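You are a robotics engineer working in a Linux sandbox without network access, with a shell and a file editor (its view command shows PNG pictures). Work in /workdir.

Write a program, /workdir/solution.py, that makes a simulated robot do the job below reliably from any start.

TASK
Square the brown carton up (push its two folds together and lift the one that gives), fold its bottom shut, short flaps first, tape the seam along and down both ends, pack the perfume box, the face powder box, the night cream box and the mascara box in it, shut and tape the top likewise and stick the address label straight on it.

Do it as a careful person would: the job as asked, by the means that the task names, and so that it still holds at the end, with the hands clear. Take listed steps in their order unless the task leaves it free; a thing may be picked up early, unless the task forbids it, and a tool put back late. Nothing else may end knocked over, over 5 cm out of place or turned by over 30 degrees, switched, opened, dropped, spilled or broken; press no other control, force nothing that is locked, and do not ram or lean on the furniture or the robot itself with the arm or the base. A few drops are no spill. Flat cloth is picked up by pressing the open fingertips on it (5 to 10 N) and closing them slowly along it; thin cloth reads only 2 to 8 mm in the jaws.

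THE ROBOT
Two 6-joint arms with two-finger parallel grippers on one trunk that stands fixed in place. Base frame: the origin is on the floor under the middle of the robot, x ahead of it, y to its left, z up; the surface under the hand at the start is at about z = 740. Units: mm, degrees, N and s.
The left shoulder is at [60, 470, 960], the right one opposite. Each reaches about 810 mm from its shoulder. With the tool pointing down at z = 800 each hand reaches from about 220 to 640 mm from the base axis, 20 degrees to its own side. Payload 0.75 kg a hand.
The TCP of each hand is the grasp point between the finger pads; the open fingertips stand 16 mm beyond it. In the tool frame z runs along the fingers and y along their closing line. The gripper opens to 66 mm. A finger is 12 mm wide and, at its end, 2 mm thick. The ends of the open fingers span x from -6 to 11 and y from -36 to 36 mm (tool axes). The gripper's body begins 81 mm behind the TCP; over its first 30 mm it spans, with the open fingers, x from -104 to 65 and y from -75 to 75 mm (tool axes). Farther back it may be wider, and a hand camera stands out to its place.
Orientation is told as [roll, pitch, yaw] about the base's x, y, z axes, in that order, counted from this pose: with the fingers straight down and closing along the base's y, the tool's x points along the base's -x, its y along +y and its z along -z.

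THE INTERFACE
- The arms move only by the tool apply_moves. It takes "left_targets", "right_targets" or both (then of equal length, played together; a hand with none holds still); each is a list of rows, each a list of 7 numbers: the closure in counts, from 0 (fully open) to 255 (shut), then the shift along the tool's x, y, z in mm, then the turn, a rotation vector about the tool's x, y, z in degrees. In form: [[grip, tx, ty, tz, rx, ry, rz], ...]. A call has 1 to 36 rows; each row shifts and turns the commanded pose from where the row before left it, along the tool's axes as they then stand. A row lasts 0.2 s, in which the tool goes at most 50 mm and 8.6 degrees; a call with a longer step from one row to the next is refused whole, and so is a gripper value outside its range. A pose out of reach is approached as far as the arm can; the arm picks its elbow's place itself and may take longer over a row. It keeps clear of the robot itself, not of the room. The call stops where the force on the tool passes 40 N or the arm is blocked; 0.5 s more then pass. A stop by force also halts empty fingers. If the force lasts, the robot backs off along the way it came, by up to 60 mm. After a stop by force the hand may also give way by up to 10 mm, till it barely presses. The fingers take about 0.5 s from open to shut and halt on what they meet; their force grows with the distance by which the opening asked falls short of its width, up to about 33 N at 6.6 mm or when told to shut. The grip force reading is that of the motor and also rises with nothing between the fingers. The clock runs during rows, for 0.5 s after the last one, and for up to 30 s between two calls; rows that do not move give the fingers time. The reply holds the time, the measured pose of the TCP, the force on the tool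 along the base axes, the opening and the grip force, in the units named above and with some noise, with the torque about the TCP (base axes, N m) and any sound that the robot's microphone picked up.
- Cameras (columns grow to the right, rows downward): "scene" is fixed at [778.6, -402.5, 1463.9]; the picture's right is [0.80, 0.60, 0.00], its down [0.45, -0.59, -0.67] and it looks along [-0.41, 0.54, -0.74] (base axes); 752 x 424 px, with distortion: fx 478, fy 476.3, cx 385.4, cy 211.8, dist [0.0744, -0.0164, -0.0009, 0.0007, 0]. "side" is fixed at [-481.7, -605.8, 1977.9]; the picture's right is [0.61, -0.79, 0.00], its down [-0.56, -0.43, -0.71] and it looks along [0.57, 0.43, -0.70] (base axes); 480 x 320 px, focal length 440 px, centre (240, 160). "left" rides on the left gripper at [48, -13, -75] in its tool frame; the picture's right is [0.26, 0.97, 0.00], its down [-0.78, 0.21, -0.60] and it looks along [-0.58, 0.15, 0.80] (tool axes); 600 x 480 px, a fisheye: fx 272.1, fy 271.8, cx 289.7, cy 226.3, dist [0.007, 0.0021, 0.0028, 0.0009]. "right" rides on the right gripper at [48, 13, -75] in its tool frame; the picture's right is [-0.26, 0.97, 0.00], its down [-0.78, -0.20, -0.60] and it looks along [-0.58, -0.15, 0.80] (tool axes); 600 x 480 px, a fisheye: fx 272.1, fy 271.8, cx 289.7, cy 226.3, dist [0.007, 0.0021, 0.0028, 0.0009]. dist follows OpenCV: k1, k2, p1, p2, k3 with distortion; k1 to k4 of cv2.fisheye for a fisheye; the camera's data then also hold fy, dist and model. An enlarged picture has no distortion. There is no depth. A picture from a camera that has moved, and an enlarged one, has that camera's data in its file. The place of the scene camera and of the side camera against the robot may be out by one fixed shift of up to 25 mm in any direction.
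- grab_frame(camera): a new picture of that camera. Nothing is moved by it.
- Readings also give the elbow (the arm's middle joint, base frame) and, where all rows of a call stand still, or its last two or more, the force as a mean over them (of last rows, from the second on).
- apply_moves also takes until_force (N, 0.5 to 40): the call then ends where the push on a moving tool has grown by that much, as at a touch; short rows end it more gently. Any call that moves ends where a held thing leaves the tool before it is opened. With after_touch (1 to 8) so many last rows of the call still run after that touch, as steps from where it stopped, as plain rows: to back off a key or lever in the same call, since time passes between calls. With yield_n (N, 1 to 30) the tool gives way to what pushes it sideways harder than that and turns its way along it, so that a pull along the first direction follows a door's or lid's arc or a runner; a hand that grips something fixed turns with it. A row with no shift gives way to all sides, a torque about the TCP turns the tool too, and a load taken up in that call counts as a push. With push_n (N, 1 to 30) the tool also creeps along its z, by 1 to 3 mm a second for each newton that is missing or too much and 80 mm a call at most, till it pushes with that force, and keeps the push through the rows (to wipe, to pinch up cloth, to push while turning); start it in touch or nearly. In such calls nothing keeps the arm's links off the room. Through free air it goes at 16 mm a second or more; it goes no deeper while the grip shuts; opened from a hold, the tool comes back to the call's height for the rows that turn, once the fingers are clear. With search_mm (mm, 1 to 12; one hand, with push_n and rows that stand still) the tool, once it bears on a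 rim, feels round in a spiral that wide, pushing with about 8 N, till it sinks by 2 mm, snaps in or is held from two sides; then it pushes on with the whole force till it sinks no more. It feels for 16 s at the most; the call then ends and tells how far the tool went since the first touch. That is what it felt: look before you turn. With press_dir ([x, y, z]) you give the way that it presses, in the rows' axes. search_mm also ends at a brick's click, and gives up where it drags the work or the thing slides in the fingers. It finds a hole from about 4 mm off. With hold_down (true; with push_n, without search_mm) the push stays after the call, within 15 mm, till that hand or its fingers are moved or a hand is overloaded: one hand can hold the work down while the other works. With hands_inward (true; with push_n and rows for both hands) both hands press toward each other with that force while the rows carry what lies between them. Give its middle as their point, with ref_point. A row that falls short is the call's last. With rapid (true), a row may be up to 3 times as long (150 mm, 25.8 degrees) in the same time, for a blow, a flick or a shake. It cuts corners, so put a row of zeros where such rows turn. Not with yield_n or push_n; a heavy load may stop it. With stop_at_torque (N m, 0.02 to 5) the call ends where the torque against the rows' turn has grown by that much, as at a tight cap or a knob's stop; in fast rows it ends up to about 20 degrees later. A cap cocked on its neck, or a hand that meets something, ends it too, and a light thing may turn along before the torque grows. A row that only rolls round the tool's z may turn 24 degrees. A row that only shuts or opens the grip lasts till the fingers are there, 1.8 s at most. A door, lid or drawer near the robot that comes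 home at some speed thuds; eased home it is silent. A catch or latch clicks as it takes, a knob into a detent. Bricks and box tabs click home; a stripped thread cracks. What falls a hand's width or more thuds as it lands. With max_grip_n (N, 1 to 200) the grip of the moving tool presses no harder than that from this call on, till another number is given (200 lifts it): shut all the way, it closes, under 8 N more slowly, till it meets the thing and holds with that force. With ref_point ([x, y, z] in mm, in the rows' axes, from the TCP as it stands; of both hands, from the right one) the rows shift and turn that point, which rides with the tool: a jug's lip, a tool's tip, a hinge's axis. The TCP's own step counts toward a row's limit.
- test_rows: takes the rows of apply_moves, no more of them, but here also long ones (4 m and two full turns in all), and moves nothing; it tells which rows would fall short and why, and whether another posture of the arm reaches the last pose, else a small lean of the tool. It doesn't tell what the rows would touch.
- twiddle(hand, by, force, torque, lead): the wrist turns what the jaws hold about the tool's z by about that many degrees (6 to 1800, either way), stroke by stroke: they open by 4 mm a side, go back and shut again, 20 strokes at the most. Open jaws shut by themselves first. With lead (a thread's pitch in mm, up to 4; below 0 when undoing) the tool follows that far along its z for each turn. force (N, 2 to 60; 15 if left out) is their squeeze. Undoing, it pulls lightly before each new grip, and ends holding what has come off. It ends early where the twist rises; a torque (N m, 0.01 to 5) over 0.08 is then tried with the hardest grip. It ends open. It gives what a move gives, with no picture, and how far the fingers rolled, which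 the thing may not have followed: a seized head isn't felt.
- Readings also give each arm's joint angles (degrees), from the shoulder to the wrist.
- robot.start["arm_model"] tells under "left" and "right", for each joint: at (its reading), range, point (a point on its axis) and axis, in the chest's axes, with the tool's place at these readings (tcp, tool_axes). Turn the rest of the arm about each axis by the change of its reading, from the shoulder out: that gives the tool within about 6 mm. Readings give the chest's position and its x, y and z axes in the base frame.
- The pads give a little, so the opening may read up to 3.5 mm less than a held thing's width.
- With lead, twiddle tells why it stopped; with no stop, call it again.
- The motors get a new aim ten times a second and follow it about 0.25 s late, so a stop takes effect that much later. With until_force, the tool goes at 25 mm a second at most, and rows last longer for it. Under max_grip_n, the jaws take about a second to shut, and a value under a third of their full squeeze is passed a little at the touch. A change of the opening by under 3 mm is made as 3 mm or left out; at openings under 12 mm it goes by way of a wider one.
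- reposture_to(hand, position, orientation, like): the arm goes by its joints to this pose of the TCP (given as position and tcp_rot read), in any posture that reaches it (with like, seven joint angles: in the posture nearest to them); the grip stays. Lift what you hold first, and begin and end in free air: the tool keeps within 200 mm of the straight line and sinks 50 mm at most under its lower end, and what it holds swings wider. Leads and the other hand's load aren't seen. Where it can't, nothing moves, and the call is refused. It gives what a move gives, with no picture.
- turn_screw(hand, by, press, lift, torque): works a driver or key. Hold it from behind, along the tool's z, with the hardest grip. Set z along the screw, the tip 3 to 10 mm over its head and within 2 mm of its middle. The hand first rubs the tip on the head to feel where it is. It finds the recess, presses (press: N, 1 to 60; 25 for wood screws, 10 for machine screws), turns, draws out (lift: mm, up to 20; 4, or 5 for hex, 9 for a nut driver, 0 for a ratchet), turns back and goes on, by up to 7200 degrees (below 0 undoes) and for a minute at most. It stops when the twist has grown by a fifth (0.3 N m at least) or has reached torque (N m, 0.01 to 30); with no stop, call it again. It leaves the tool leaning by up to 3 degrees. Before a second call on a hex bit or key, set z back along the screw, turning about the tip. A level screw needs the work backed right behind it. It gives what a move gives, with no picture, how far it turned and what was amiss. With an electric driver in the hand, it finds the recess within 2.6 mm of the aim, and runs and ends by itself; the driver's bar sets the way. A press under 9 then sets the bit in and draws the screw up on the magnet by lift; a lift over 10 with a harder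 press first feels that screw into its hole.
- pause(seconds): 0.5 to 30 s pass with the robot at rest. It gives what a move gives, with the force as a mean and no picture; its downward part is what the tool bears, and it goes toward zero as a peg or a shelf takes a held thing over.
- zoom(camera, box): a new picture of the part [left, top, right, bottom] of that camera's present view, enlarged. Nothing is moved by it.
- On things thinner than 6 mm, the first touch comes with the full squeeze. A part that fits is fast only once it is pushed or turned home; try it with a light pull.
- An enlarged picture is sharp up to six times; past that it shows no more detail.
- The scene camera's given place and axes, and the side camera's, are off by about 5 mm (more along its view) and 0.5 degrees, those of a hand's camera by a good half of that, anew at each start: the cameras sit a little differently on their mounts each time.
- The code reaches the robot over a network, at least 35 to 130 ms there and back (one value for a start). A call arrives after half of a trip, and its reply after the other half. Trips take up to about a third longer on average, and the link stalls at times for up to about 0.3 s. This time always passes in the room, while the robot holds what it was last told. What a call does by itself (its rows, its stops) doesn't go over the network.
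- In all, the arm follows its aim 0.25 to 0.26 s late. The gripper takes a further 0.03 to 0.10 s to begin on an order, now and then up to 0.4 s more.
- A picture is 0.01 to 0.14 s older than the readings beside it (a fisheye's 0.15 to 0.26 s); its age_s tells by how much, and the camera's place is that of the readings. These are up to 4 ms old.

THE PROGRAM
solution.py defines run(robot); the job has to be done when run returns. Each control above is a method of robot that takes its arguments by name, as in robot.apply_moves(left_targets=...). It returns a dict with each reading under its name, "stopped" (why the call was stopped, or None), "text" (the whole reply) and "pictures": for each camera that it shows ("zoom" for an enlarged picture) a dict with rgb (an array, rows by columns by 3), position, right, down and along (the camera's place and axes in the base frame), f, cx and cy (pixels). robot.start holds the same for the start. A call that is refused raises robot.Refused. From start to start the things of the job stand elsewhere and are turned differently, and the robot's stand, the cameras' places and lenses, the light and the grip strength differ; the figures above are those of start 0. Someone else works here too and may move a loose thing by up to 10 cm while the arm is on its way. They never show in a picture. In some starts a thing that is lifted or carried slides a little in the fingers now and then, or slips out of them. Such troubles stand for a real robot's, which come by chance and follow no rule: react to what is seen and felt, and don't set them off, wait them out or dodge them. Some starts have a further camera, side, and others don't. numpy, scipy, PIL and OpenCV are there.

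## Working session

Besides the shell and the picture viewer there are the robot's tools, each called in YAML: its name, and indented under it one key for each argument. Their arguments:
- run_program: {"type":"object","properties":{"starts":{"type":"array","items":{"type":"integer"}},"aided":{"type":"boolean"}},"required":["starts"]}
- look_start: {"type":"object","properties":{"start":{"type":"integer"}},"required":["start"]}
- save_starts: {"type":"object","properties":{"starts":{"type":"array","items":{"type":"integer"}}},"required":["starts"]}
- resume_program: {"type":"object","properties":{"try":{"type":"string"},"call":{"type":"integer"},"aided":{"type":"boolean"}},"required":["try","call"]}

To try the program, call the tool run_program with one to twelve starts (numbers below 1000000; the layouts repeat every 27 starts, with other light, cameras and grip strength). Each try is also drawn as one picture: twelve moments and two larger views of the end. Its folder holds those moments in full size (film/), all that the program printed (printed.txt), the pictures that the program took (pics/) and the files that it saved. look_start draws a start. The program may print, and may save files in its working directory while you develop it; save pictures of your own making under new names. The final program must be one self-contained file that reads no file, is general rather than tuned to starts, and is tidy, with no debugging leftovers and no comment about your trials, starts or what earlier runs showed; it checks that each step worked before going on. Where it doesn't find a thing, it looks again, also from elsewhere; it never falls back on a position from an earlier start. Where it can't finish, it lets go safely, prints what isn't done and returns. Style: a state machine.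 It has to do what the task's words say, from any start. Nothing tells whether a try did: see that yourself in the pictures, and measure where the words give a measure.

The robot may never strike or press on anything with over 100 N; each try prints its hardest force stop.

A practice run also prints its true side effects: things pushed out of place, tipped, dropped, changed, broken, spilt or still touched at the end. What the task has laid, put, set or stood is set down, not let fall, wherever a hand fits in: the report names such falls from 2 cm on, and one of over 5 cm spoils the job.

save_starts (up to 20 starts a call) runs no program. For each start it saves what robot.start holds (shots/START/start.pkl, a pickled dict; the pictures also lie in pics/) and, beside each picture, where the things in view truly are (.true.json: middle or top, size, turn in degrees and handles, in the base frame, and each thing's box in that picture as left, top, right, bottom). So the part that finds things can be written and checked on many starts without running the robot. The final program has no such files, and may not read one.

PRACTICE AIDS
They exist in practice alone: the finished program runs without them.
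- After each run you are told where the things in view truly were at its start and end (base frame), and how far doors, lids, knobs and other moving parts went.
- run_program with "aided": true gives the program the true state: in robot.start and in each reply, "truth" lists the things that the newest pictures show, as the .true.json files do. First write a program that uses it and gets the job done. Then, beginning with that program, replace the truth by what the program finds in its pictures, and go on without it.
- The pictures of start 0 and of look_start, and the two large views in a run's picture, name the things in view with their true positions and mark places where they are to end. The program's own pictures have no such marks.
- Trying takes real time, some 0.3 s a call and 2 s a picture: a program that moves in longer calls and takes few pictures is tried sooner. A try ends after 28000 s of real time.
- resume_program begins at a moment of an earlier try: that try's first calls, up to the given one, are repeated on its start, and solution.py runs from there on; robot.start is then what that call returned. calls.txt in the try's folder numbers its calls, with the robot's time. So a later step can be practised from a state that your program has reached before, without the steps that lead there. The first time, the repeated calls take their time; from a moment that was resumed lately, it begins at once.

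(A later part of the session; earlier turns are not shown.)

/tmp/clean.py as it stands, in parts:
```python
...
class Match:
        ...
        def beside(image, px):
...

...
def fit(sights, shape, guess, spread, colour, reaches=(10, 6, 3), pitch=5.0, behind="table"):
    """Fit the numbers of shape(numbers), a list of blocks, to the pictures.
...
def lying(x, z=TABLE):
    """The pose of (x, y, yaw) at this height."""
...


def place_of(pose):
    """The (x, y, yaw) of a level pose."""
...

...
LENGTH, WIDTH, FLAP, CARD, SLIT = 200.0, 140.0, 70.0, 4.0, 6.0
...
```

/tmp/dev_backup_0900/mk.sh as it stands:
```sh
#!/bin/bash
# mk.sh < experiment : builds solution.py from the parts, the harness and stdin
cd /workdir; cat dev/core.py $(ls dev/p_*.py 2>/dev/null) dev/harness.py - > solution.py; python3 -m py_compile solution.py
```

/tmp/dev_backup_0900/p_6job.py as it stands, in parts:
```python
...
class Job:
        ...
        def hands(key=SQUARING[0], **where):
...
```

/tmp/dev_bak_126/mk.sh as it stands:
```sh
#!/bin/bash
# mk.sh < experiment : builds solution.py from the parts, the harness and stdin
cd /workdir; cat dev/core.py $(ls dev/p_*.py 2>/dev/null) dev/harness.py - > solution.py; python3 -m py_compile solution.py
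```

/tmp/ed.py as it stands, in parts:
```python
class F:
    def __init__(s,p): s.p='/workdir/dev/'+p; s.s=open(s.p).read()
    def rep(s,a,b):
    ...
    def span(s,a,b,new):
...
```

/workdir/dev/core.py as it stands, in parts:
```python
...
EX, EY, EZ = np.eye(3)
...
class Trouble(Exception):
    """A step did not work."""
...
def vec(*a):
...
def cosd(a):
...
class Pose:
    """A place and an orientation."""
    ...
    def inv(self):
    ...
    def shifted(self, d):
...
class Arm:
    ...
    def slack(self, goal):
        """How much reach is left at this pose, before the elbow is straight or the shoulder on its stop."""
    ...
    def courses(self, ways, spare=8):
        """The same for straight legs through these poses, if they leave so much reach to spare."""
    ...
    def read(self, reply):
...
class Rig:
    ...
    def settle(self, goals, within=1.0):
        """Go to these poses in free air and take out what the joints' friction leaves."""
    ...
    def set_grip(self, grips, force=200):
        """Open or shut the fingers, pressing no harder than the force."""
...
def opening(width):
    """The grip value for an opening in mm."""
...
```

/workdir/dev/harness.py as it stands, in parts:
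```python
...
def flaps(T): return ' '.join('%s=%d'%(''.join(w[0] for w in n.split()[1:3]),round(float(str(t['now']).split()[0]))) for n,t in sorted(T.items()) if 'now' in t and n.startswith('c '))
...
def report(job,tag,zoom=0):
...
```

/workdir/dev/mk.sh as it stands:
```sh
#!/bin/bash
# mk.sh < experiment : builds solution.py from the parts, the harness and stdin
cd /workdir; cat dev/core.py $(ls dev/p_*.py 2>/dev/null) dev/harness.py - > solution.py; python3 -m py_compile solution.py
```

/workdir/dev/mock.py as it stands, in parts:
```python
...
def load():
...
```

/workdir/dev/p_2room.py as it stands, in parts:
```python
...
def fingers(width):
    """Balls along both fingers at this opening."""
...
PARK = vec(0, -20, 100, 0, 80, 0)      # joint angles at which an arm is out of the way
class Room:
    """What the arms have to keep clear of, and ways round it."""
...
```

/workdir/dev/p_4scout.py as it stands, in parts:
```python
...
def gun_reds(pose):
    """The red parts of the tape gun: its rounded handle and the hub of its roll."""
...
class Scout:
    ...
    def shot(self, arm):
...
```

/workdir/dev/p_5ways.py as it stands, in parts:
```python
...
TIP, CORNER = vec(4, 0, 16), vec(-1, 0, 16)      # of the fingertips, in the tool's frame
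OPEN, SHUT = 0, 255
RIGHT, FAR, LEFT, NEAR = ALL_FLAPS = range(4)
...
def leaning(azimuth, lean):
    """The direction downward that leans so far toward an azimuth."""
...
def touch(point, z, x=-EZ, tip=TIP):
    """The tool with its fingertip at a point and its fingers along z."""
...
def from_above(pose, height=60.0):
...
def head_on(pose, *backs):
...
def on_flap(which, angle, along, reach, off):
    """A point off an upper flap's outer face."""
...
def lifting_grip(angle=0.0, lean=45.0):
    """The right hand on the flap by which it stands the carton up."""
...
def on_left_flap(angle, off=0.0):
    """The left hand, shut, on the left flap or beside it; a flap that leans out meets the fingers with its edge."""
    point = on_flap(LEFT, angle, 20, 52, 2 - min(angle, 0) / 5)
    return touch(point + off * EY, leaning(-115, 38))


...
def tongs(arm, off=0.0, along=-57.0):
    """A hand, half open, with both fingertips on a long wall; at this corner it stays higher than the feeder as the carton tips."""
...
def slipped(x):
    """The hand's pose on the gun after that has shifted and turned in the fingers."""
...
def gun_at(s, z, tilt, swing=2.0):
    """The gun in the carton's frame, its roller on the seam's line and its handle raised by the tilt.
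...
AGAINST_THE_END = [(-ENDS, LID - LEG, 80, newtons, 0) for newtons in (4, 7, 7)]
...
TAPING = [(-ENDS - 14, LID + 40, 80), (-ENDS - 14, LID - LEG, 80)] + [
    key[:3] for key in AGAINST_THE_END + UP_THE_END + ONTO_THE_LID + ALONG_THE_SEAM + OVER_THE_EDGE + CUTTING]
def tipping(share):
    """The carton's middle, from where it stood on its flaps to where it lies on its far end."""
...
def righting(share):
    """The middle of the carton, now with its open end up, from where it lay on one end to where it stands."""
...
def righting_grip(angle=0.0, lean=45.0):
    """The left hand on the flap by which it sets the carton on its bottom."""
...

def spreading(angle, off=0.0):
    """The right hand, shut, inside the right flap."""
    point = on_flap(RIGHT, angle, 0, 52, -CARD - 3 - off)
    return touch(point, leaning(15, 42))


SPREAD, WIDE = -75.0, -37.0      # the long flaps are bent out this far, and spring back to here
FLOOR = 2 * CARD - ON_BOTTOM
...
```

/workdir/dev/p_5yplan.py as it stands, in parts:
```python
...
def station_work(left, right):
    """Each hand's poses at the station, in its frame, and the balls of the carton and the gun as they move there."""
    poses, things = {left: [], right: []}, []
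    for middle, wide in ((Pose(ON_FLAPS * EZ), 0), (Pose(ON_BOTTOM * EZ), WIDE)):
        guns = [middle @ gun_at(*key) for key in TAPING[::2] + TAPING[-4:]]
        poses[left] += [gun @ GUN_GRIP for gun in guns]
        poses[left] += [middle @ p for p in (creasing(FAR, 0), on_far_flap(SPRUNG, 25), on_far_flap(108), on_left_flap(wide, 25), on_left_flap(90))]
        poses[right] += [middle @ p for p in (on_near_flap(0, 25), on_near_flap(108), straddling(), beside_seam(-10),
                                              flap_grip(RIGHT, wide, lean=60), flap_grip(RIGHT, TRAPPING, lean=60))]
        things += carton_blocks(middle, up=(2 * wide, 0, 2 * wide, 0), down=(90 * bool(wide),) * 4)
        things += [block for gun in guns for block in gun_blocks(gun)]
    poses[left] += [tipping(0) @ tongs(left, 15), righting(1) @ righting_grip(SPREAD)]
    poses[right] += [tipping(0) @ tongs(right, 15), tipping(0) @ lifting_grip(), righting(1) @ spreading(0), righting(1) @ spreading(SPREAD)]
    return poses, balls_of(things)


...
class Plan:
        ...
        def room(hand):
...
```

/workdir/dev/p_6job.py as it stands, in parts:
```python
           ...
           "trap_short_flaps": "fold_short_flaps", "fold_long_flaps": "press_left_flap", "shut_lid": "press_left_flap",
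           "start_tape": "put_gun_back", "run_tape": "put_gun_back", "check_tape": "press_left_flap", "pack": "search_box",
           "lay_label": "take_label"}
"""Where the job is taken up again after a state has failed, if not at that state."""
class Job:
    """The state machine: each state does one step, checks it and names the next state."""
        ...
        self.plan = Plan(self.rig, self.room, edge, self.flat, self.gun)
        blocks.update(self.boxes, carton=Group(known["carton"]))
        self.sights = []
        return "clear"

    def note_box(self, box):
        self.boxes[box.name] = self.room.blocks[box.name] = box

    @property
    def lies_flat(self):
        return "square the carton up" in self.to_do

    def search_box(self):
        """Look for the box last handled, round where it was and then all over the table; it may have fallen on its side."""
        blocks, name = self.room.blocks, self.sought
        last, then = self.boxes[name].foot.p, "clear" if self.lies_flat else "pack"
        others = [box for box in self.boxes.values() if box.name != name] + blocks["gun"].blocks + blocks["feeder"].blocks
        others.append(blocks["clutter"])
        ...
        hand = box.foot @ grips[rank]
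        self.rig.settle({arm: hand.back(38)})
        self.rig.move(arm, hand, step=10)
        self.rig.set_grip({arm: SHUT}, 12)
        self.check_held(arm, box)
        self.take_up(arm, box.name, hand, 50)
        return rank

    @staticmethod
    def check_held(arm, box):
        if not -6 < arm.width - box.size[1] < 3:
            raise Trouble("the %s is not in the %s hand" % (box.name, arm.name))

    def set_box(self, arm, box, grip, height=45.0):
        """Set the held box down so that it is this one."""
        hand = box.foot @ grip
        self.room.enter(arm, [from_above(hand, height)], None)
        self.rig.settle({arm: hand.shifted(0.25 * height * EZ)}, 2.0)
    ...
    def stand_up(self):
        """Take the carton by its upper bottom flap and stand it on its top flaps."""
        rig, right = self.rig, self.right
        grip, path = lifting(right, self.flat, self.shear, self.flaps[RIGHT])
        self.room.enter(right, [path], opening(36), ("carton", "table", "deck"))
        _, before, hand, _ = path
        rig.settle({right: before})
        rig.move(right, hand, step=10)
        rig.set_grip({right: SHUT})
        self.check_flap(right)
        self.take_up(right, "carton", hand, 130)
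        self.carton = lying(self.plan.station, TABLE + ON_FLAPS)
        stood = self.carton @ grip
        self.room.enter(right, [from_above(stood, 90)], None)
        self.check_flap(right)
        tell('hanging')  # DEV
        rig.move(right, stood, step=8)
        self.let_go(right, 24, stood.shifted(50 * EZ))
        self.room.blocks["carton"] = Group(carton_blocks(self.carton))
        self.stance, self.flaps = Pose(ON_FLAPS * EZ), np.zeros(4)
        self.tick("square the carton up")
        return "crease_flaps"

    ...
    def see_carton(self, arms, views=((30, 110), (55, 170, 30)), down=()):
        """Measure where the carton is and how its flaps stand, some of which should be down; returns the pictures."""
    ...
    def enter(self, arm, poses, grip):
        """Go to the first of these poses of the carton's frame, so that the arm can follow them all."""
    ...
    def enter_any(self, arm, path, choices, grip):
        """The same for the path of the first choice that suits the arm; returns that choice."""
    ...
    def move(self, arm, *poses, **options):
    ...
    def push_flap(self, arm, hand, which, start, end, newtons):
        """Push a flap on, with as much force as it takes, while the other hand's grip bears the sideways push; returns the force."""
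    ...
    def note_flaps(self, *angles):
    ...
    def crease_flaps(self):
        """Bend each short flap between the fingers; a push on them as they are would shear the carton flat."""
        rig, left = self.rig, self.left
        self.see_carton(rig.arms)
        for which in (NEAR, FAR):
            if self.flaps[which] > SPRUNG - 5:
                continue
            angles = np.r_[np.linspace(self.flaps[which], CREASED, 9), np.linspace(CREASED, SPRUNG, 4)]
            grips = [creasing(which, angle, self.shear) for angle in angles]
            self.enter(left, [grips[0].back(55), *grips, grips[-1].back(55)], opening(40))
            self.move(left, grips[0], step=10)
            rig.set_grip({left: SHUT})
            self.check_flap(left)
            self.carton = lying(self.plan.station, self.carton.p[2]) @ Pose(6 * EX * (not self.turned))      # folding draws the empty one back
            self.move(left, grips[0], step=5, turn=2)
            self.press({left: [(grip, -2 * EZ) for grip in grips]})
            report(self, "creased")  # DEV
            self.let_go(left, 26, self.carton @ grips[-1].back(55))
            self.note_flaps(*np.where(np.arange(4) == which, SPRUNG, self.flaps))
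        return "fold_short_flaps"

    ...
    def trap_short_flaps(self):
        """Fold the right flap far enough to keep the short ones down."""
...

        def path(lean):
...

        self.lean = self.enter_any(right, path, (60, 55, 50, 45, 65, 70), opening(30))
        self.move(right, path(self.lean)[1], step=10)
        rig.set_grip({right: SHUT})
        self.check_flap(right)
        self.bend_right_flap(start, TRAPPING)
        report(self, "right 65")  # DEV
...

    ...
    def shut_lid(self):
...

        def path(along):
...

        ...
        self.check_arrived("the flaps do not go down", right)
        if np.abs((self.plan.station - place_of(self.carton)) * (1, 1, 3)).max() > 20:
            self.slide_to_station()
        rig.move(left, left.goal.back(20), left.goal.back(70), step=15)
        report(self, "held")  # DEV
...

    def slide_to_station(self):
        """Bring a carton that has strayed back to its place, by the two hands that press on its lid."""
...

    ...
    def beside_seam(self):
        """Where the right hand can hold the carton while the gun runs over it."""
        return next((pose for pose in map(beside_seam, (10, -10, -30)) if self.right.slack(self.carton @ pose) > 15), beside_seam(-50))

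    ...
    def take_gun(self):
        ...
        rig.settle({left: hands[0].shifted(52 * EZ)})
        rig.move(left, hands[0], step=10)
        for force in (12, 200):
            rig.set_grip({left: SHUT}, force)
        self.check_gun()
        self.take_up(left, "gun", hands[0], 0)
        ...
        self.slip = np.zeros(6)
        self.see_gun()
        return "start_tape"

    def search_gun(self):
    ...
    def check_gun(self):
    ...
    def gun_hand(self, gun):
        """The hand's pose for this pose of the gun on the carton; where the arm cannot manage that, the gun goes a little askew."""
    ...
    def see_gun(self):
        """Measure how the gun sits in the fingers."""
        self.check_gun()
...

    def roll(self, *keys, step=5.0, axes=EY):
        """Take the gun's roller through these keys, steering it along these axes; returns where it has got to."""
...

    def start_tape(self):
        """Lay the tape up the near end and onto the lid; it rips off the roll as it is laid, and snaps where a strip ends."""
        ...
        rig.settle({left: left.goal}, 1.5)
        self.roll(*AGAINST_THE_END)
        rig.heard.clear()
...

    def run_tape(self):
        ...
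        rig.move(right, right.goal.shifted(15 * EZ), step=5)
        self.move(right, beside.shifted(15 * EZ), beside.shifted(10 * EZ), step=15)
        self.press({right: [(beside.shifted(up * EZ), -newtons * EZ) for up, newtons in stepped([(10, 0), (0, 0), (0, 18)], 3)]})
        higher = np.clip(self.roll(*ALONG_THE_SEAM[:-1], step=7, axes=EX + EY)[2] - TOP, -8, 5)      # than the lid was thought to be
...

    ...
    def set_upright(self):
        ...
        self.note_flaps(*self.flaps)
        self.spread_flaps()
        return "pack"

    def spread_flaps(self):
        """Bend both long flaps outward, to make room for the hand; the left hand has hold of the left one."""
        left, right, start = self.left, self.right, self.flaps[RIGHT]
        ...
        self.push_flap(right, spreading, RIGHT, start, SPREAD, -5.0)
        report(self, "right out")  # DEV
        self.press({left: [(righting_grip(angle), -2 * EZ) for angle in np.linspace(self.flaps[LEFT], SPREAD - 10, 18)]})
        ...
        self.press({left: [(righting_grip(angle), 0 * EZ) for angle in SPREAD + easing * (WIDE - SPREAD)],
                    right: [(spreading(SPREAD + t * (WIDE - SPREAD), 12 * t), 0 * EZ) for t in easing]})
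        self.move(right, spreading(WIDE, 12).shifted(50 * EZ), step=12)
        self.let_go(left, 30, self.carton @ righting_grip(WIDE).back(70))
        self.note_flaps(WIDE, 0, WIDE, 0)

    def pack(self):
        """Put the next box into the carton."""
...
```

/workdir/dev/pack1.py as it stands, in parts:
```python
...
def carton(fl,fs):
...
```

```bash
cd /workdir; cp -r dev /tmp/dev_bak_131; cat > /tmp/e.py <<'E'
import sys; sys.path.insert(0,'/workdir/dev'); from ed import F
f=F('p_6job.py')
f.rep('''        if np.abs((self.plan.station - place_of(self.carton)) * (1, 1, 3)).max() > 20:
            self.slide_to_station()
''','')
f.span('    def slide_to_station(self):','    @property\n    def beside_seam','')
f.rep('''"start_tape": "put_gun_back", "run_tape": "put_gun_back", "check_tape": "press_left_flap", "pack": "search_box",
           "lay_label": "take_label"}''','''"aim_gun": "put_gun_back", "start_tape": "put_gun_back", "run_tape": "put_gun_back", "check_tape": "press_left_flap",
           "pack": "search_box", "lay_label": "take_label"}''')
f.rep('''        rig.move(right, hand, step=10)
        rig.set_grip({right: SHUT})
        self.check_flap(right)
        self.take_up''','''        self.grip_flap(right, hand)
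        self.take_up''')
f.rep('''    @staticmethod
    def check_flap(arm):''','''    def grip_flap(self, arm, hand):
        self.rig.move(arm, hand, step=10)
        self.rig.set_grip({arm: SHUT})
        self.check_flap(arm)

    @staticmethod
    def check_flap(arm):''')
f.rep('''            self.move(left, grips[0], step=10)
            rig.set_grip({left: SHUT})
            self.check_flap(left)
''','''            self.grip_flap(left, self.carton @ grips[0])
''')
f.rep('''        self.move(right, path(self.lean)[1], step=10)
        rig.set_grip({right: SHUT})
        self.check_flap(right)
''','''        self.grip_flap(right, self.carton @ path(self.lean)[1])
''')
f.rep('''        rig.move(left, hands[0], step=10)
        rig.set_grip({left: SHUT})
        self.check_flap(left)
''','''        self.grip_flap(left, hands[0])
''')
f.rep('''        self.spread_flaps()
        return "pack"
''','''        return "spread_flaps"
''')
f.span('''        """Bend both long flaps outward, to make''','''        report(self, "right out")''','''        """Bend both long flaps outward, to make room for the hand, while the left hand has hold of the left one."""
        left, right = self.left, self.right
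        if left.grip != SHUT:
            self.see_carton(self.rig.arms)
            self.enter(left, head_on(righting_grip(self.flaps[LEFT]), 50) + [righting_grip(SPREAD)], opening(40))
            self.grip_flap(left, self.carton @ righting_grip(self.flaps[LEFT]))
        start = self.flaps[RIGHT]
        hand = self.enter_any(right, lambda hand: from_above(hand(start, 18), 55) + [hand(angle) for angle in (start, WIDE, SPREAD)],
                              [partial(spreading, way) for way in SPREADING], SHUT)
        self.move(right, hand(start, 18), step=12)
        self.move(right, hand(start), step=4)
        self.push_flap(right, hand, RIGHT, start, SPREAD, -5.0)
''')
f.rep('right: [(spreading(SPREAD + t','right: [(hand(SPREAD + t')
f.rep('self.move(right, spreading(WIDE, 12)','self.move(right, hand(WIDE, 12)')
f.rep('''        self.note_flaps(WIDE, 0, WIDE, 0)
''','''        self.note_flaps(WIDE, 0, WIDE, 0)
        return "pack"
''')
f.rep('''        self.see_gun()
        return "start_tape"
''','''        self.see_gun()
        return "aim_gun"
''')
f.span('''        """Measure how the gun sits in the fingers."""''','''    def roll(self''','''        """Measure how the gun sits in the fingers; returns whether the picture showed it."""
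        self.check_gun()
        sight, hand, best, slip = self.scout.shot(self.left), self.left.pose, 0.5, self.slip
        for turn, shift in product((0, -8, 8, -16, 16), (0, 4, -4)):
            x, share, _ = fit([sight], lambda x: gun_reds(hand @ slipped(x).inv()), slip * (1, 0, 1, 0, 1, 1) + (0, 0, shift, 0, turn, 0),
                              (3, 0.7, 3, 1.2, 6, 4), "reddish", (10, 6, 3, 2), 4.0, "not reddish")
            worth = share - 0.01 * abs(x[4] - slip[4])
            if worth > best:
                best, self.slip = worth, x
            if share > 0.82:
                break
        self.share = best  # DEV
        return best > 0.5

''')
f.span('''    def start_tape(self):''','''        self.roll(*AGAINST_THE_END)''','''    def aim_gun(self):
        """Bring the roller before the near end; a gun that has turned far in the fingers is better taken anew."""
        rig, left = self.rig, self.left
        paths = {swing: [self.gun_hand(gun_at(*key, swing)) for key in TAPING] for swing in (2, 5, 8, 11)}
        self.swing = next((swing for swing, path in paths.items() if left.courses(path)), max(paths))
        self.room.enter(left, [paths[self.swing]], None, ("carton", "table", "clutter"))
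        if not (self.see_gun() and abs(self.slip[4]) < 13) and self.troubles["aim_gun"] < 2:
            raise Trouble("the tape gun has turned in the fingers")
        print("   aimed", self.slip, self.swing)  # DEV
        rig.move(left, self.gun_hand(gun_at(*TAPING[1], self.swing)), step=12)
        rig.settle({left: left.goal}, 1.5)
        return "start_tape"

    def start_tape(self):
        """Lay the tape up the near end and onto the lid; it rips off the roll as it is laid, and snaps where a strip ends."""
        rig, self.steering = self.rig, np.zeros(3)
        rig.move(self.right, self.right.goal, push=(-14 * EZ, TIP))
''')
f.rep('''        self.move(right, beside.shifted(15 * EZ), beside.shifted(10 * EZ), step=15)
''','''        self.move(right, (self.carton.inv() @ right.goal).shifted(-70 * EY), beside.shifted(15 * EZ), beside.shifted(10 * EZ), step=15)
''')
f.rep('self.right.slack(self.carton @ pose) > 15), beside_seam(-50))','self.right.slack(self.carton @ pose) > 12), beside_seam(-50))')
f=F('p_5ways.py')
f.rep('return touch(point + off * EY, leaning(-115, 38))','return touch(point + off * cosd(max(angle, 0)) * EY, leaning(-115, 38))')
f.span('def spreading(angle','SPREAD, WIDE =','''def spreading(way, angle, off=0.0):
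    """The right hand, shut, inside the right flap, with its fingers pointing this way."""
    return touch(on_flap(RIGHT, angle, 0, 52, -CARD - 3 - off), way)


SPREADING = [leaning(15, 42), leaning(15, 32), leaning(0, 42), leaning(25, 50)]
''')
E
python3 /tmp/e.py; cat dev/ed.py; sed -n 1,30p dev/core.py; cat dev/stubs.py | cut -c1-200
```

```text
class F:
    def __init__(s,p): s.p='/workdir/dev/'+p; s.s=open(s.p).read()
    def rep(s,a,b):
        assert a in s.s,a
        s.s=s.s.replace(a,b); open(s.p,'w').write(s.s)
    def span(s,a,b,new):
        i=s.s.index(a); j=s.s.index(b,i+1) if b else len(s.s); s.s=s.s[:i]+new+s.s[j:]; open(s.p,'w').write(s.s)
import re
from collections import Counter
from contextlib import suppress
from itertools import product

import cv2
import numpy as np
from scipy.ndimage import binary_opening, distance_transform_edt, map_coordinates
from scipy.optimize import least_squares
from scipy.spatial.distance import cdist
from scipy.spatial.transform import Rotation

TABLE = 740.0
EX, EY, EZ = np.eye(3)
TOOL_DOWN = np.diag([-1.0, 1.0, -1.0])
STRETCHED = 12.0    # rows stall where the wrist is bent less than this
NO_LOAD = 0.0, np.zeros(3)      # a load's mass and its middle in the tool's frame


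class Trouble(Exception):
    """A step did not work."""


class Stopped(Trouble):
    """An arm was stopped on its way."""


# ---------------------------------------------------------------- geometry

def vec(*a):
_sag=Arm.sag; Arm.sag=lambda s,q,push=None:_sag(s,q)
labelrep=lambda *a:None
fit_label=lambda s,g,*a:(vec(g),1,0)
Job.has_gun=lambda s:True
_note=Rig.note
def _n(s,r): s.heard.update(['rip','snap']); return _note(s,r)
Rig.note=_n
import itertools; _e=itertools.cycle((-13,0,0)); flap_edges=lambda *a:vec(-30,30)+next(_e)
tape_shown=lambda *a:np.ones(20,bool)
def _n(s,r): s.heard.update(['rip']); return _note(s,r)
Rig.note=_n
_ch=Room.choose
def ch(s,arm,paths,width=None,but=(),enough=15.):
    r=_ch(s,arm,paths,width,but,enough)
    if r[2]<8: print('    tight',min((round(v),k) for q in r[1] for k,v in s.gaps(arm,q,width,None,but).items()))
    return r
Room.choose=ch

def _sb(s):
    s.pushed=getattr(s,"pushed",s.boxes[s.sought]); s.note_box(s.pushed); print('turn_box:',s.pushed.name,s.pushed.place); return 'clear'
Job.search_box=_sb
def _np(s,name,sight):
    s.piles[PACKING[name][0]]+=s.boxes[name].size[2]; del s.boxes[name], s.room.blocks[name]; s.tick('pack the '+name); return True
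Job.note_packed=_np
```

```bash
cd /workdir; python3 - <<'E'
import sys; sys.path.insert(0,'/workdir/dev'); from ed import F
F('core.py').rep('from itertools import product','from functools import partial\nfrom itertools import product')
F('p_5yplan.py').rep('''    poses[right] += [tipping(0) @ tongs(right, 15), tipping(0) @ lifting_grip(), righting(1) @ spreading(0), righting(1) @ spreading(SPREAD)]
''','''    poses[right] += [tipping(0) @ tongs(right, 15), tipping(0) @ lifting_grip()]
    poses[right] += [righting(1) @ spreading(SPREADING[0], angle) for angle in (0, SPREAD)]
''')
E
(echo "END='done'"; cat dev/std.txt; cat <<'E'
_en=Room.enter; REC=[]
def _e2(s,arm,paths,grip,but=("carton","table")):
    if hasattr(JOB,'carton'):
        F=lying(JOB.plan.station).inv(); REC.append((JOB.state,arm.name,arm.laden,[[((F@p).p,(F@p).R) for p in path] for path in paths])); pickle.dump(REC,open('/tmp/rec.pkl','wb'))
    return _en(s,arm,paths,grip,but)
Room.enter=_e2
E
) | dev/mk.sh; T=550 dev/mj.sh 128_start173; grep -A2 "== spread" /tmp/mock/128_start173.txt
```

```text
-- 128_start173
trap_short_flaps tight (6, 'deck');aim_gun tight (8, 'deck');== end at done (call 991, 1535 s) 0 to do
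== spread_flaps (call 497, 803 s)
   enter right 1 [ 60.  24.  82. -17.  45.  32.] [ 52.  25. 100. -19.  25.  30.] 139
 -8:-5.0(0,0) -16:-5.0(0,0) -25:-5.0(0,0) -33:-5.0(0,0) -41:-5.0(0,0) -50:-4.9(0,0) -58:-4.9(0,0) -66:-4.9(0,0) -75:-4.9(0,0) -75:-4.9(0,0)== pack (call 516, 832 s)
```

```bash
cd /workdir; grep -h " best" runs/1[12]*/printed.txt -m1 | tr -s ' ' | cut -d']' -f1 | sort | uniq -c | tr -s ' ' | paste -s | sed 's/best//g'; cat > /tmp/a.py <<'E'
exec(open('/workdir/dev/ol.py').read())
class RB: start=pickle.load(open('/workdir/shots/11/start.pkl','rb'))
j=Job(RB); A={a.name:a for a in j.rig.arms}; REC=pickle.load(open('/tmp/rec.pkl','rb'))
for a in A.values(): a.q_goal=PARK.copy()
REC=[r for r in REC if r[0] not in('take_gun','put_gun_back','pack','take_label','tip_over','set_upright','aim_gun')]
for st in [(365,30,20),(365,45,22),(365,45,30),(365,75,16),(365,150,26),(365,165,30),(375,135,18),(395,30,22),(395,135,24),(425,90,28),(435,60,32),(445,105,28)]:
    bad=Counter()
    for d in ((0,0,0),(-6,-8,-4),(8,6,2),(8,-8,2),(-6,6,-4)):
        F=lying(vec(st)+d)
        for i,(state,n,laden,paths) in enumerate(REC):
            if not any(A[n].courses([F@Pose(*p) for p in path],0) for path in paths): bad['%s%d%s'%(state,i,n[0])]+=1
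    print(st,dict(bad))
E
python3 /tmp/a.py
```

```text
 1  [365. 150. 26.	 1  [365. 45. 22.	 1  [365. 75. 22.	 5  [375. 105. 22.	 4  [375. 105. 24.	 1  [375. 120. 24.	 1  [375. 135. 24.	 1  [375. 135. 26.	 1  [375. 135. 28.	 1  [375. 60. 22.	 2  [375. 75. 22.	 4  [385. 105. 22.	 5  [385. 105. 24.	 3  [385. 120. 24.	 1  [385. 135. 26.	 4  [385. 135. 28.	 1  [385. 150. 30.	 1  [385. 90. 22.	 18  [395. 105. 24.	 3  [395. 105. 26.	 1  [395. 120. 26.	 1  [415. 90. 26.	 1  [425. 90. 28.
(365, 30, 20) {}
(365, 45, 22) {}
(365, 45, 30) {'fold_short_flaps11l': 2}
(365, 75, 16) {'shut_lid7r': 2, 'shut_lid15r': 2}
(365, 150, 26) {}
(365, 165, 30) {'shut_lid15r': 3, 'shut_lid7r': 1}
(375, 135, 18) {'trap_short_flaps13r': 2, 'shut_lid15r': 2, 'trap_short_flaps5r': 1}
(395, 30, 22) {'crease_flaps2l': 2}
(395, 135, 24) {}
(425, 90, 28) {'shut_lid15r': 2}
(435, 60, 32) {'shut_lid7r': 1, 'shut_lid15r': 2}
(445, 105, 28) {'shut_lid7r': 3, 'shut_lid15r': 3}
```

```bash
cd /workdir; (echo "END='done'"; cat dev/std.txt) | dev/mk.sh
```

```text
(no output)
```

run_program:
  starts: [173,167,190,191,193,195,180,186]
  aided: true

```text
start 173: the program ran to its end; ended at 2029 s after 1183 calls; force stops 0; side effects: none; picture: runs/132_start173/film.png
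truly, at the start (base frame, mm): perfume box middle [342.0, 295.0, 757.0], turned 98.0 degrees; brown carton inside top [341.0, 67.0, 813.0], turned -69.0 degrees; face powder box middle [348.0, -249.0, 752.0], turned -32.0 degrees; night cream box middle [442.0, 302.0, 758.0], turned -68.0 degrees; mascara box middle [474.0, -225.0, 751.0], turned -97.0 degrees; address label middle [552.0, -228.0, 815.0], turned -81.0 degrees; brown carton back bottom flap middle [352.0, -79.0, 751.0], turned to 0.0 degrees (shut 90.0, open 0.0); brown carton right bottom flap middle [367.0, -105.0, 744.0], turned to -0.0 degrees (shut 90.0, open 0.0); brown carton back wall middle [428.0, -49.0, 751.0], turned to 178.0 degrees (shut 90.0, open 0.0); brown carton right wall middle [439.0, -78.0, 744.0], turned to 2.0 degrees (shut 90.0, open 0.0); brown carton left bottom flap middle [294.0, 81.0, 748.0], turned to 0.0 degrees (shut 90.0, open 0.0); brown carton front bottom flap middle [302.0, 52.0, 742.0], turned to 0.0 degrees (shut 90.0, open 0.0); brown carton left wall middle [367.0, 109.0, 748.0], turned to 2.0 degrees (shut 90.0, open 0.0); purple sponge pack middle [355.0, -360.0, 785.0], turned -90.0 degrees; brown carton back top flap middle [504.0, -20.0, 751.0], turned to 0.0 degrees (shut 90.0, open 0.0); brown carton right top flap middle [511.0, -50.0, 744.0], turned to -0.0 degrees (shut 90.0, open 0.0)
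truly, at the end (base frame, mm): brown carton middle [336.0, 109.0, 787.0], turned 21.0 degrees; brown carton inside top [362.0, 42.0, 748.0], turned 21.0 degrees; address label middle [374.0, 7.0, 835.0], turned -68.0 degrees; purple sponge pack middle [355.0, -360.0, 785.0], turned -90.0 degrees; hook rack sign middle [395.0, -575.0, 766.0], turned -90.0 degrees; pink sponge pack middle [455.0, -360.0, 785.0], turned -90.0 degrees; notched bar middle [330.0, -575.0, 749.0], turned -90.0 degrees; red tape gun middle [515.0, 453.0, 769.0], turned -6.0 degrees; orange sponge pack middle [555.0, -360.0, 785.0], turned -90.0 degrees; hook rack base middle [515.0, -575.0, 751.0], turned -90.0 degrees
truly, parts that move: brown carton back bottom flap turns from 90 (shut) to 0 (open) degrees: 0 at the start, -1.5 to 90.3 on the way, 90 at the end; brown carton right bottom flap turns from 90 (shut) to 0 (open) degrees: -0 at the start, -0.5 to 95.1 on the way, 89.7 at the end; brown carton back wall turns from 90 (shut) to 0 (open) degrees: 178 at the start, 45 to 178 on the way, 90.3 at the end; brown carton right wall turns from 90 (shut) to 0 (open) degrees: 2 at the start, 2 to 135 on the way, 89.7 at the end; brown carton left bottom flap turns from 90 (shut) to 0 (open) degrees: 0 at the start, 0 to 90.6 on the way, 89.7 at the end; brown carton front bottom flap turns from 90 (shut) to 0 (open) degrees: 0 at the start, -1.5 to 90.3 on the way, 90 at the end; brown carton left wall turns from 90 (shut) to 0 (open) degrees: 2 at the start, 2 to 135 on the way, 89.7 at the end; brown carton back top flap turns from 90 (shut) to 0 (open) degrees: 0 at the start, -79.3 to 90.3 on the way, 90.2 at the end
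. 50. 15. 81. 82.] 167
== press_label (call 1136, 1958 s)
== check_label (call 1166, 1994 s)
   label on lid [0.6 0.1 0.5] 0.99
  L end w 6.7 ('in tool', array([101.5, 475.3, 277.7]), 'on carton', array([ -0.6, -34. ,  47.6]), 'yaw -88.5', 'tilt', 0, [60.0, 40.0, 0.0], [835.0, 835.0]) dev [-1.  0.  2.] [ 0.9  0.  -2.7] snap
== finish (call 1182, 2028 s)
== end at done (call 1183, 2029 s) 0 to do
---------------------------------------------------------------------------------------------------------------------------------------------------------------------------------------------------------------------------------------------------------------------------------------------------------------------------------------------------------------------------------------------------------------------------------------------------------------------------------------------------------------------------------------------------------------------------------------------------------------------------------------------------------------------------------------------------------------------------------------------------------------------------------------------------------------------------------------------------------------------------------------------------------------------------------------------------------------------------------------------------------------------------------------------------------------------------------------------------------------------------------------------------------------------------------------------------------------------------------------------------------------------------------------------------------------------------------------------------------------------------------------------------------------------------------------------------------------------------------------------------------------------------------------------------------------------------------------------------------------------------------------------------------------------------------------------------------------------------------------------------------------------------------------------------------------------------------------------------------------------------------------------------------------------------------------------------------------------------------------------------------------------------------------------------------------------------------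---------------------------------------------------------------------------------------------------

start 167: the program ran to its end; ended at 1834 s after 1110 calls; force stops 1, the hardest at 41 N; side effects: hr pack purple is still touched; picture: runs/132_start167/film.png
truly, at the start (base frame, mm): brown carton middle [338.0, 12.0, 742.0], turned -67.0 degrees; perfume box middle [298.0, 293.0, 757.0], turned 179.0 degrees; brown carton inside top [301.0, -4.0, 813.0], turned -67.0 degrees; face powder box middle [318.0, -303.0, 752.0], turned 164.0 degrees; night cream box middle [384.0, 250.0, 758.0], turned 120.0 degrees; mascara box middle [550.0, 5.0, 751.0], turned -106.0 degrees; address label middle [456.0, -315.0, 815.0], turned -64.0 degrees; brown carton back wall middle [391.0, -118.0, 751.0], turned to 178.0 degrees (shut 90.0, open 0.0); brown carton back bottom flap middle [316.0, -149.0, 751.0], turned to 0.0 degrees (shut 90.0, open 0.0); brown carton back top flap middle [467.0, -86.0, 751.0], turned to 0.0 degrees (shut 90.0, open 0.0); label feeder middle [513.0, -287.0, 777.0], turned -64.0 degrees; brown carton left wall middle [326.0, 39.0, 748.0], turned to 2.0 degrees (shut 90.0, open 0.0); brown carton left top flap middle [398.0, 69.0, 748.0], turned to 0.0 degrees (shut 90.0, open 0.0); brown carton front top flap middle [413.0, 43.0, 742.0], turned to 0.0 degrees (shut 90.0, open 0.0); brown carton left bottom flap middle [255.0, 10.0, 748.0], turned to 0.0 degrees (shut 90.0, open 0.0); brown carton front bottom flap middle [263.0, -20.0, 742.0], turned to 0.0 degrees (shut 90.0, open 0.0)
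truly, at the end (base frame, mm): brown carton middle [336.0, 216.0, 787.0], turned 25.0 degrees; address label middle [456.0, -315.0, 815.0], turned -64.0 degrees; pink sponge pack middle [405.0, -410.0, 785.0], turned -90.0 degrees; label feeder middle [513.0, -287.0, 777.0], turned -64.0 degrees; orange sponge pack middle [505.0, -410.0, 785.0], turned -90.0 degrees; purple sponge pack middle [315.0, -411.0, 786.0], turned -91.0 degrees; hook rack sign middle [345.0, -625.0, 766.0], turned -90.0 degrees; hook rack base middle [465.0, -625.0, 751.0], turned -90.0 degrees; notched bar middle [280.0, -625.0, 749.0], turned -90.0 degrees; red tape gun middle [458.0, 452.0, 769.0], turned 9.0 degrees; brown carton front top flap middle [351.0, 184.0, 833.0], turned to 90.2 degrees (shut 90.0, open 0.0); brown carton right top flap middle [427.0, 179.0, 829.0], turned to 89.9 degrees (shut 90.0, open 0.0); hook rack leaflet middle [724.0, -625.0, 873.0], turned -90.0 degrees; brown carton back wall middle [397.0, 86.0, 787.0], turned to 90.4 degrees (shut 90.0, open 0.0); brown carton right wall middle [459.0, 193.0, 787.0], turned to 89.6 degrees (shut 90.0, open 0.0)
truly, parts that move: brown carton back wall turns from 90 (shut) to 0 (open) degrees: 178 at the start, 45 to 178 on the way, 90.4 at the end; brown carton back bottom flap turns from 90 (shut) to 0 (open) degrees: 0 at the start, -1.5 to 90.3 on the way, 90 at the end; brown carton back top flap turns from 90 (shut) to 0 (open) degrees: 0 at the start, -84.6 to 90.3 on the way, 90.2 at the end; brown carton left wall turns from 90 (shut) to 0 (open) degrees: 2 at the start, 2 to 135 on the way, 89.6 at the end; brown carton left top flap turns from 90 (shut) to 0 (open) degrees: 0 at the start, 0 to 96.7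 on the way, 89.9 at the end; brown carton front top flap turns from 90 (shut) to 0 (open) degrees: 0 at the start, -86 to 90.3 on the way, 90.2 at the end; brown carton left bottom flap turns from 90 (shut) to 0 (open) degrees: 0 at the start, -0.1 to 94.9 on the way, 89.7 at the end; brown carton front bottom flap turns from 90 (shut) to 0 (open) degrees: 0 at the start, -1.5 to 90.3 on the way, 90 at the end
anded pose is now the measured one [ 12.   13.6 155.5 -10.5 -59.4  88.8] [ 13.   16.8 156.6 -13.7 -57.6  91.7]
travel right the right arm is not where it was sent [ 12.2  14.1 155.5  -9.8 -59.3  88.8] [ 13.   16.8 156.6 -13.7 -57.6  91.7]
take_label: the right arm is not where it was sent
  T  [367. 151. 787.] hd 24.8 up 1.00 bw=90 ft=90 rt=90 rw=90
== end at back_off (call 1110, 1834 s) 1 to do
--------------------------------------------------------------------------------------------------------------------------------------------------------------------------------------------------------------------------------------------------------------------------------------------------------------------------------------------------------------------------------------------------------------------------------------------------------------------------------------------------------------------------------------------------------------------------------------------------------------------------------------------------------------------------------------------------------------------------------------------------------------------------------------------------------------------------------------------------------------------------------------------------------------------------------------------------------------------------------------------------------------------------------------------------------------------------------------------------------------------------------------------------------------------------------------------------------------------------------------------------------------------------------------------------------------------------------------------------------------------------------------------------------------------------------------------------------------------------------------------------------------------------------------------------------------------------------------------------------------------------------------------------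----------------------------------------------------------------------------------------------------------------------------------------------------------------------------------------------------------------------------------------------------------------------------------------------------------------------------------------------------------------------------------------------------------------------------------------------------------------------------------------------------------------------------------

start 190: the program ran to its end; ended at 2107 s after 1212 calls; force stops 0; side effects: none; picture: runs/132_start190/film.png
truly, at the start (base frame, mm): brown carton middle [395.0, 105.0, 742.0], turned -90.0 degrees; perfume box middle [323.0, 280.0, 757.0], turned 13.0 degrees; brown carton inside top [355.0, 105.0, 813.0], turned -90.0 degrees; face powder box middle [459.0, -317.0, 752.0], turned -10.0 degrees; night cream box middle [473.0, 291.0, 758.0], turned 164.0 degrees; mascara box middle [359.0, -225.0, 751.0], turned 175.0 degrees; address label middle [513.0, -240.0, 815.0], turned -90.0 degrees; red tape gun middle [424.0, 410.0, 769.0], turned 0.0 degrees; brown carton left wall middle [395.0, 135.0, 748.0], turned to 2.0 degrees (shut 90.0, open 0.0); brown carton left top flap middle [472.0, 135.0, 748.0], turned to 0.0 degrees (shut 90.0, open 0.0); brown carton back bottom flap middle [314.0, -35.0, 751.0], turned to 0.0 degrees (shut 90.0, open 0.0); brown carton left bottom flap middle [318.0, 135.0, 748.0], turned to 0.0 degrees (shut 90.0, open 0.0); brown carton front top flap middle [476.0, 105.0, 742.0], turned to 0.0 degrees (shut 90.0, open 0.0); brown carton back wall middle [395.0, -35.0, 751.0], turned to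 178.0 degrees (shut 90.0, open 0.0); brown carton front bottom flap middle [314.0, 105.0, 742.0], turned to 0.0 degrees (shut 90.0, open 0.0); brown carton back top flap middle [476.0, -35.0, 751.0], turned to 0.0 degrees (shut 90.0, open 0.0)
truly, at the end (base frame, mm): brown carton middle [341.0, 170.0, 787.0], turned 20.0 degrees; address label middle [377.0, 71.0, 835.0], turned -69.0 degrees; pink sponge pack middle [405.0, -410.0, 785.0], turned -90.0 degrees; purple sponge pack middle [305.0, -410.0, 785.0], turned -90.0 degrees; orange sponge pack middle [505.0, -410.0, 785.0], turned -90.0 degrees; hook rack sign middle [345.0, -625.0, 766.0], turned -90.0 degrees; red tape gun middle [520.0, 397.0, 769.0], turned -6.0 degrees; hook rack base middle [465.0, -625.0, 751.0], turned -90.0 degrees; notched bar middle [280.0, -625.0, 749.0], turned -90.0 degrees; brown carton front top flap middle [353.0, 137.0, 833.0], turned to 90.1 degrees (shut 90.0, open 0.0)
truly, parts that move: brown carton left wall turns from 90 (shut) to 0 (open) degrees: 2 at the start, 2 to 135 on the way, 89.8 at the end; brown carton left top flap turns from 90 (shut) to 0 (open) degrees: 0 at the start, 0 to 96.5 on the way, 89.8 at the end; brown carton back bottom flap turns from 90 (shut) to 0 (open) degrees: 0 at the start, -1.7 to 90.3 on the way, 90 at the end; brown carton left bottom flap turns from 90 (shut) to 0 (open) degrees: 0 at the start, 0 to 92.5 on the way, 89.7 at the end; brown carton front top flap turns from 90 (shut) to 0 (open) degrees: 0 at the start, -85.6 to 90.3 on the way, 90.1 at the end; brown carton back wall turns from 90 (shut) to 0 (open) degrees: 178 at the start, 45 to 178 on the way, 90.2 at the end; brown carton front bottom flap turns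 from 90 (shut) to 0 (open) degrees: 0 at the start, -1.5 to 90.3 on the way, 90 at the end; brown carton back top flap turns from 90 (shut) to 0 (open) degrees: 0 at the start, -83 to 90.3 on the way, 90.2 at the end
= press_label (call 1164, 2029 s)
== check_label (call 1193, 2065 s)
   route right 403
   label on lid [-1.9  0.4  1.1] 0.91
  L end w 6.5 ('in tool', array([ 97.3, 542. , 272.8]), 'on carton', array([  0.3, -32.7,  47.6]), 'yaw -88.8', 'tilt', 0, [60.0, 40.0, 0.0], [835.0, 835.0]) dev [-2. -0. -1.] [3.9 0.8 2. ] snap thud
== finish (call 1211, 2106 s)
== end at done (call 1212, 2107 s) 0 to do
-------------------------------------------------------------------------------------------------------------------------------------------------------------------------------------------------------------------------------------------------------------------------------------------------------------------------------------------------------------------------------------------------------------------------------------------------------------------------------------------------------------------------------------------------------------------------------------------------------------------------------------------------------------------------------------------------------------------------------------------------------------------------------------------------------------------------------------------------------------------------------------------------------------------------------------------------------------------------------------------------------------------------------------------------------------------------------------------------------------------------------------------------------------------------------------------------------------------------------------------------------------------------------------------------------------------------------------------------------------------------------------------------------------------------------------------------------------------------------------------------------------------------------------------------------------------------------------------------------------------------------------------------------------------------------------------------------------------------------------------------------------------------------------------------------------------------------------------------------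-----------------------------------------------------------------------------------------------------------------------------------------------------------------------------------------------------------------------------------------------------------------------------------------------------------------------------

start 191: the program ran to its end; ended at 2088 s after 1255 calls; force stops 0; side effects: none; picture: runs/132_start191/film.png
truly, at the start (base frame, mm): perfume box middle [342.0, 317.0, 757.0], turned 47.0 degrees; brown carton inside top [395.0, 132.0, 813.0], turned -100.0 degrees; face powder box middle [624.0, -58.0, 752.0], turned 172.0 degrees; night cream box middle [563.0, 313.0, 758.0], turned 47.0 degrees; mascara box middle [396.0, -236.0, 751.0], turned 101.0 degrees; address label middle [538.0, -243.0, 815.0], turned -85.0 degrees; brown carton left bottom flap middle [363.0, 168.0, 748.0], turned to 0.0 degrees (shut 90.0, open 0.0); brown carton front bottom flap middle [354.0, 139.0, 742.0], turned to 0.0 degrees (shut 90.0, open 0.0); brown carton left wall middle [440.0, 154.0, 748.0], turned to 2.0 degrees (shut 90.0, open 0.0); brown carton left top flap middle [516.0, 141.0, 748.0], turned to 0.0 degrees (shut 90.0, open 0.0); brown carton back bottom flap middle [330.0, 1.0, 751.0], turned to 0.0 degrees (shut 90.0, open 0.0); brown carton right bottom flap middle [328.0, -29.0, 744.0], turned to -0.0 degrees (shut 90.0, open 0.0); brown carton front top flap middle [514.0, 111.0, 742.0], turned to 0.0 degrees (shut 90.0, open 0.0); brown carton back wall middle [410.0, -13.0, 751.0], turned to 178.0 degrees (shut 90.0, open 0.0); brown carton right wall middle [404.0, -43.0, 744.0], turned to 2.0 degrees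 (shut 90.0, open 0.0); brown carton right top flap middle [481.0, -56.0, 744.0], turned to -0.0 degrees (shut 90.0, open 0.0)
truly, at the end (base frame, mm): brown carton middle [353.0, 169.0, 787.0], turned 20.0 degrees; address label middle [390.0, 67.0, 835.0], turned -68.0 degrees; purple sponge pack middle [355.0, -360.0, 785.0], turned -90.0 degrees; hook rack sign middle [395.0, -575.0, 766.0], turned -90.0 degrees; pink sponge pack middle [455.0, -360.0, 785.0], turned -90.0 degrees; notched bar middle [330.0, -575.0, 749.0], turned -90.0 degrees; red tape gun middle [517.0, 476.0, 769.0], turned 11.0 degrees; orange sponge pack middle [555.0, -360.0, 785.0], turned -90.0 degrees; hook rack base middle [515.0, -575.0, 751.0], turned -90.0 degrees; brown carton front top flap middle [365.0, 135.0, 833.0], turned to 90.1 degrees (shut 90.0, open 0.0)
truly, parts that move: brown carton left bottom flap turns from 90 (shut) to 0 (open) degrees: 0 at the start, 0 to 93.8 on the way, 89.7 at the end; brown carton front bottom flap turns from 90 (shut) to 0 (open) degrees: 0 at the start, -1.5 to 90.3 on the way, 90 at the end; brown carton left wall turns from 90 (shut) to 0 (open) degrees: 2 at the start, 2 to 135 on the way, 89.4 at the end; brown carton left top flap turns from 90 (shut) to 0 (open) degrees: 0 at the start, -0.5 to 97 on the way, 89.9 at the end; brown carton back bottom flap turns from 90 (shut) to 0 (open) degrees: 0 at the start, -1.5 to 90.3 on the way, 90 at the end; brown carton right bottom flap turns from 90 (shut) to 0 (open) degrees: -0 at the start, -0.1 to 100.3 on the way, 89.7 at the end; brown carton front top flap turns from 90 (shut) to 0 (open) degrees: 0 at the start, -85.2 to 90.3 on the way, 90.1 at the end; brown carton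 back wall turns from 90 (shut) to 0 (open) degrees: 178 at the start, 45 to 178 on the way, 90.6 at the end
7. 14. 83. 61.] 177
== press_label (call 1210, 2022 s)
== check_label (call 1237, 2055 s)
   label on lid [-1.1 -0.5  1.3] 0.99
  L end w 6.4 ('in tool', array([ 90.5, 538.6, 280.6]), 'on carton', array([ -6.2, -33.1,  47.6]), 'yaw -88.1', 'tilt', 0, [60.0, 40.0, 0.0], [835.0, 835.0]) dev [ 0. -2.  2.] [ 0.4  1.1 -2.7] snap
== finish (call 1254, 2087 s)
== end at done (call 1255, 2088 s) 0 to do
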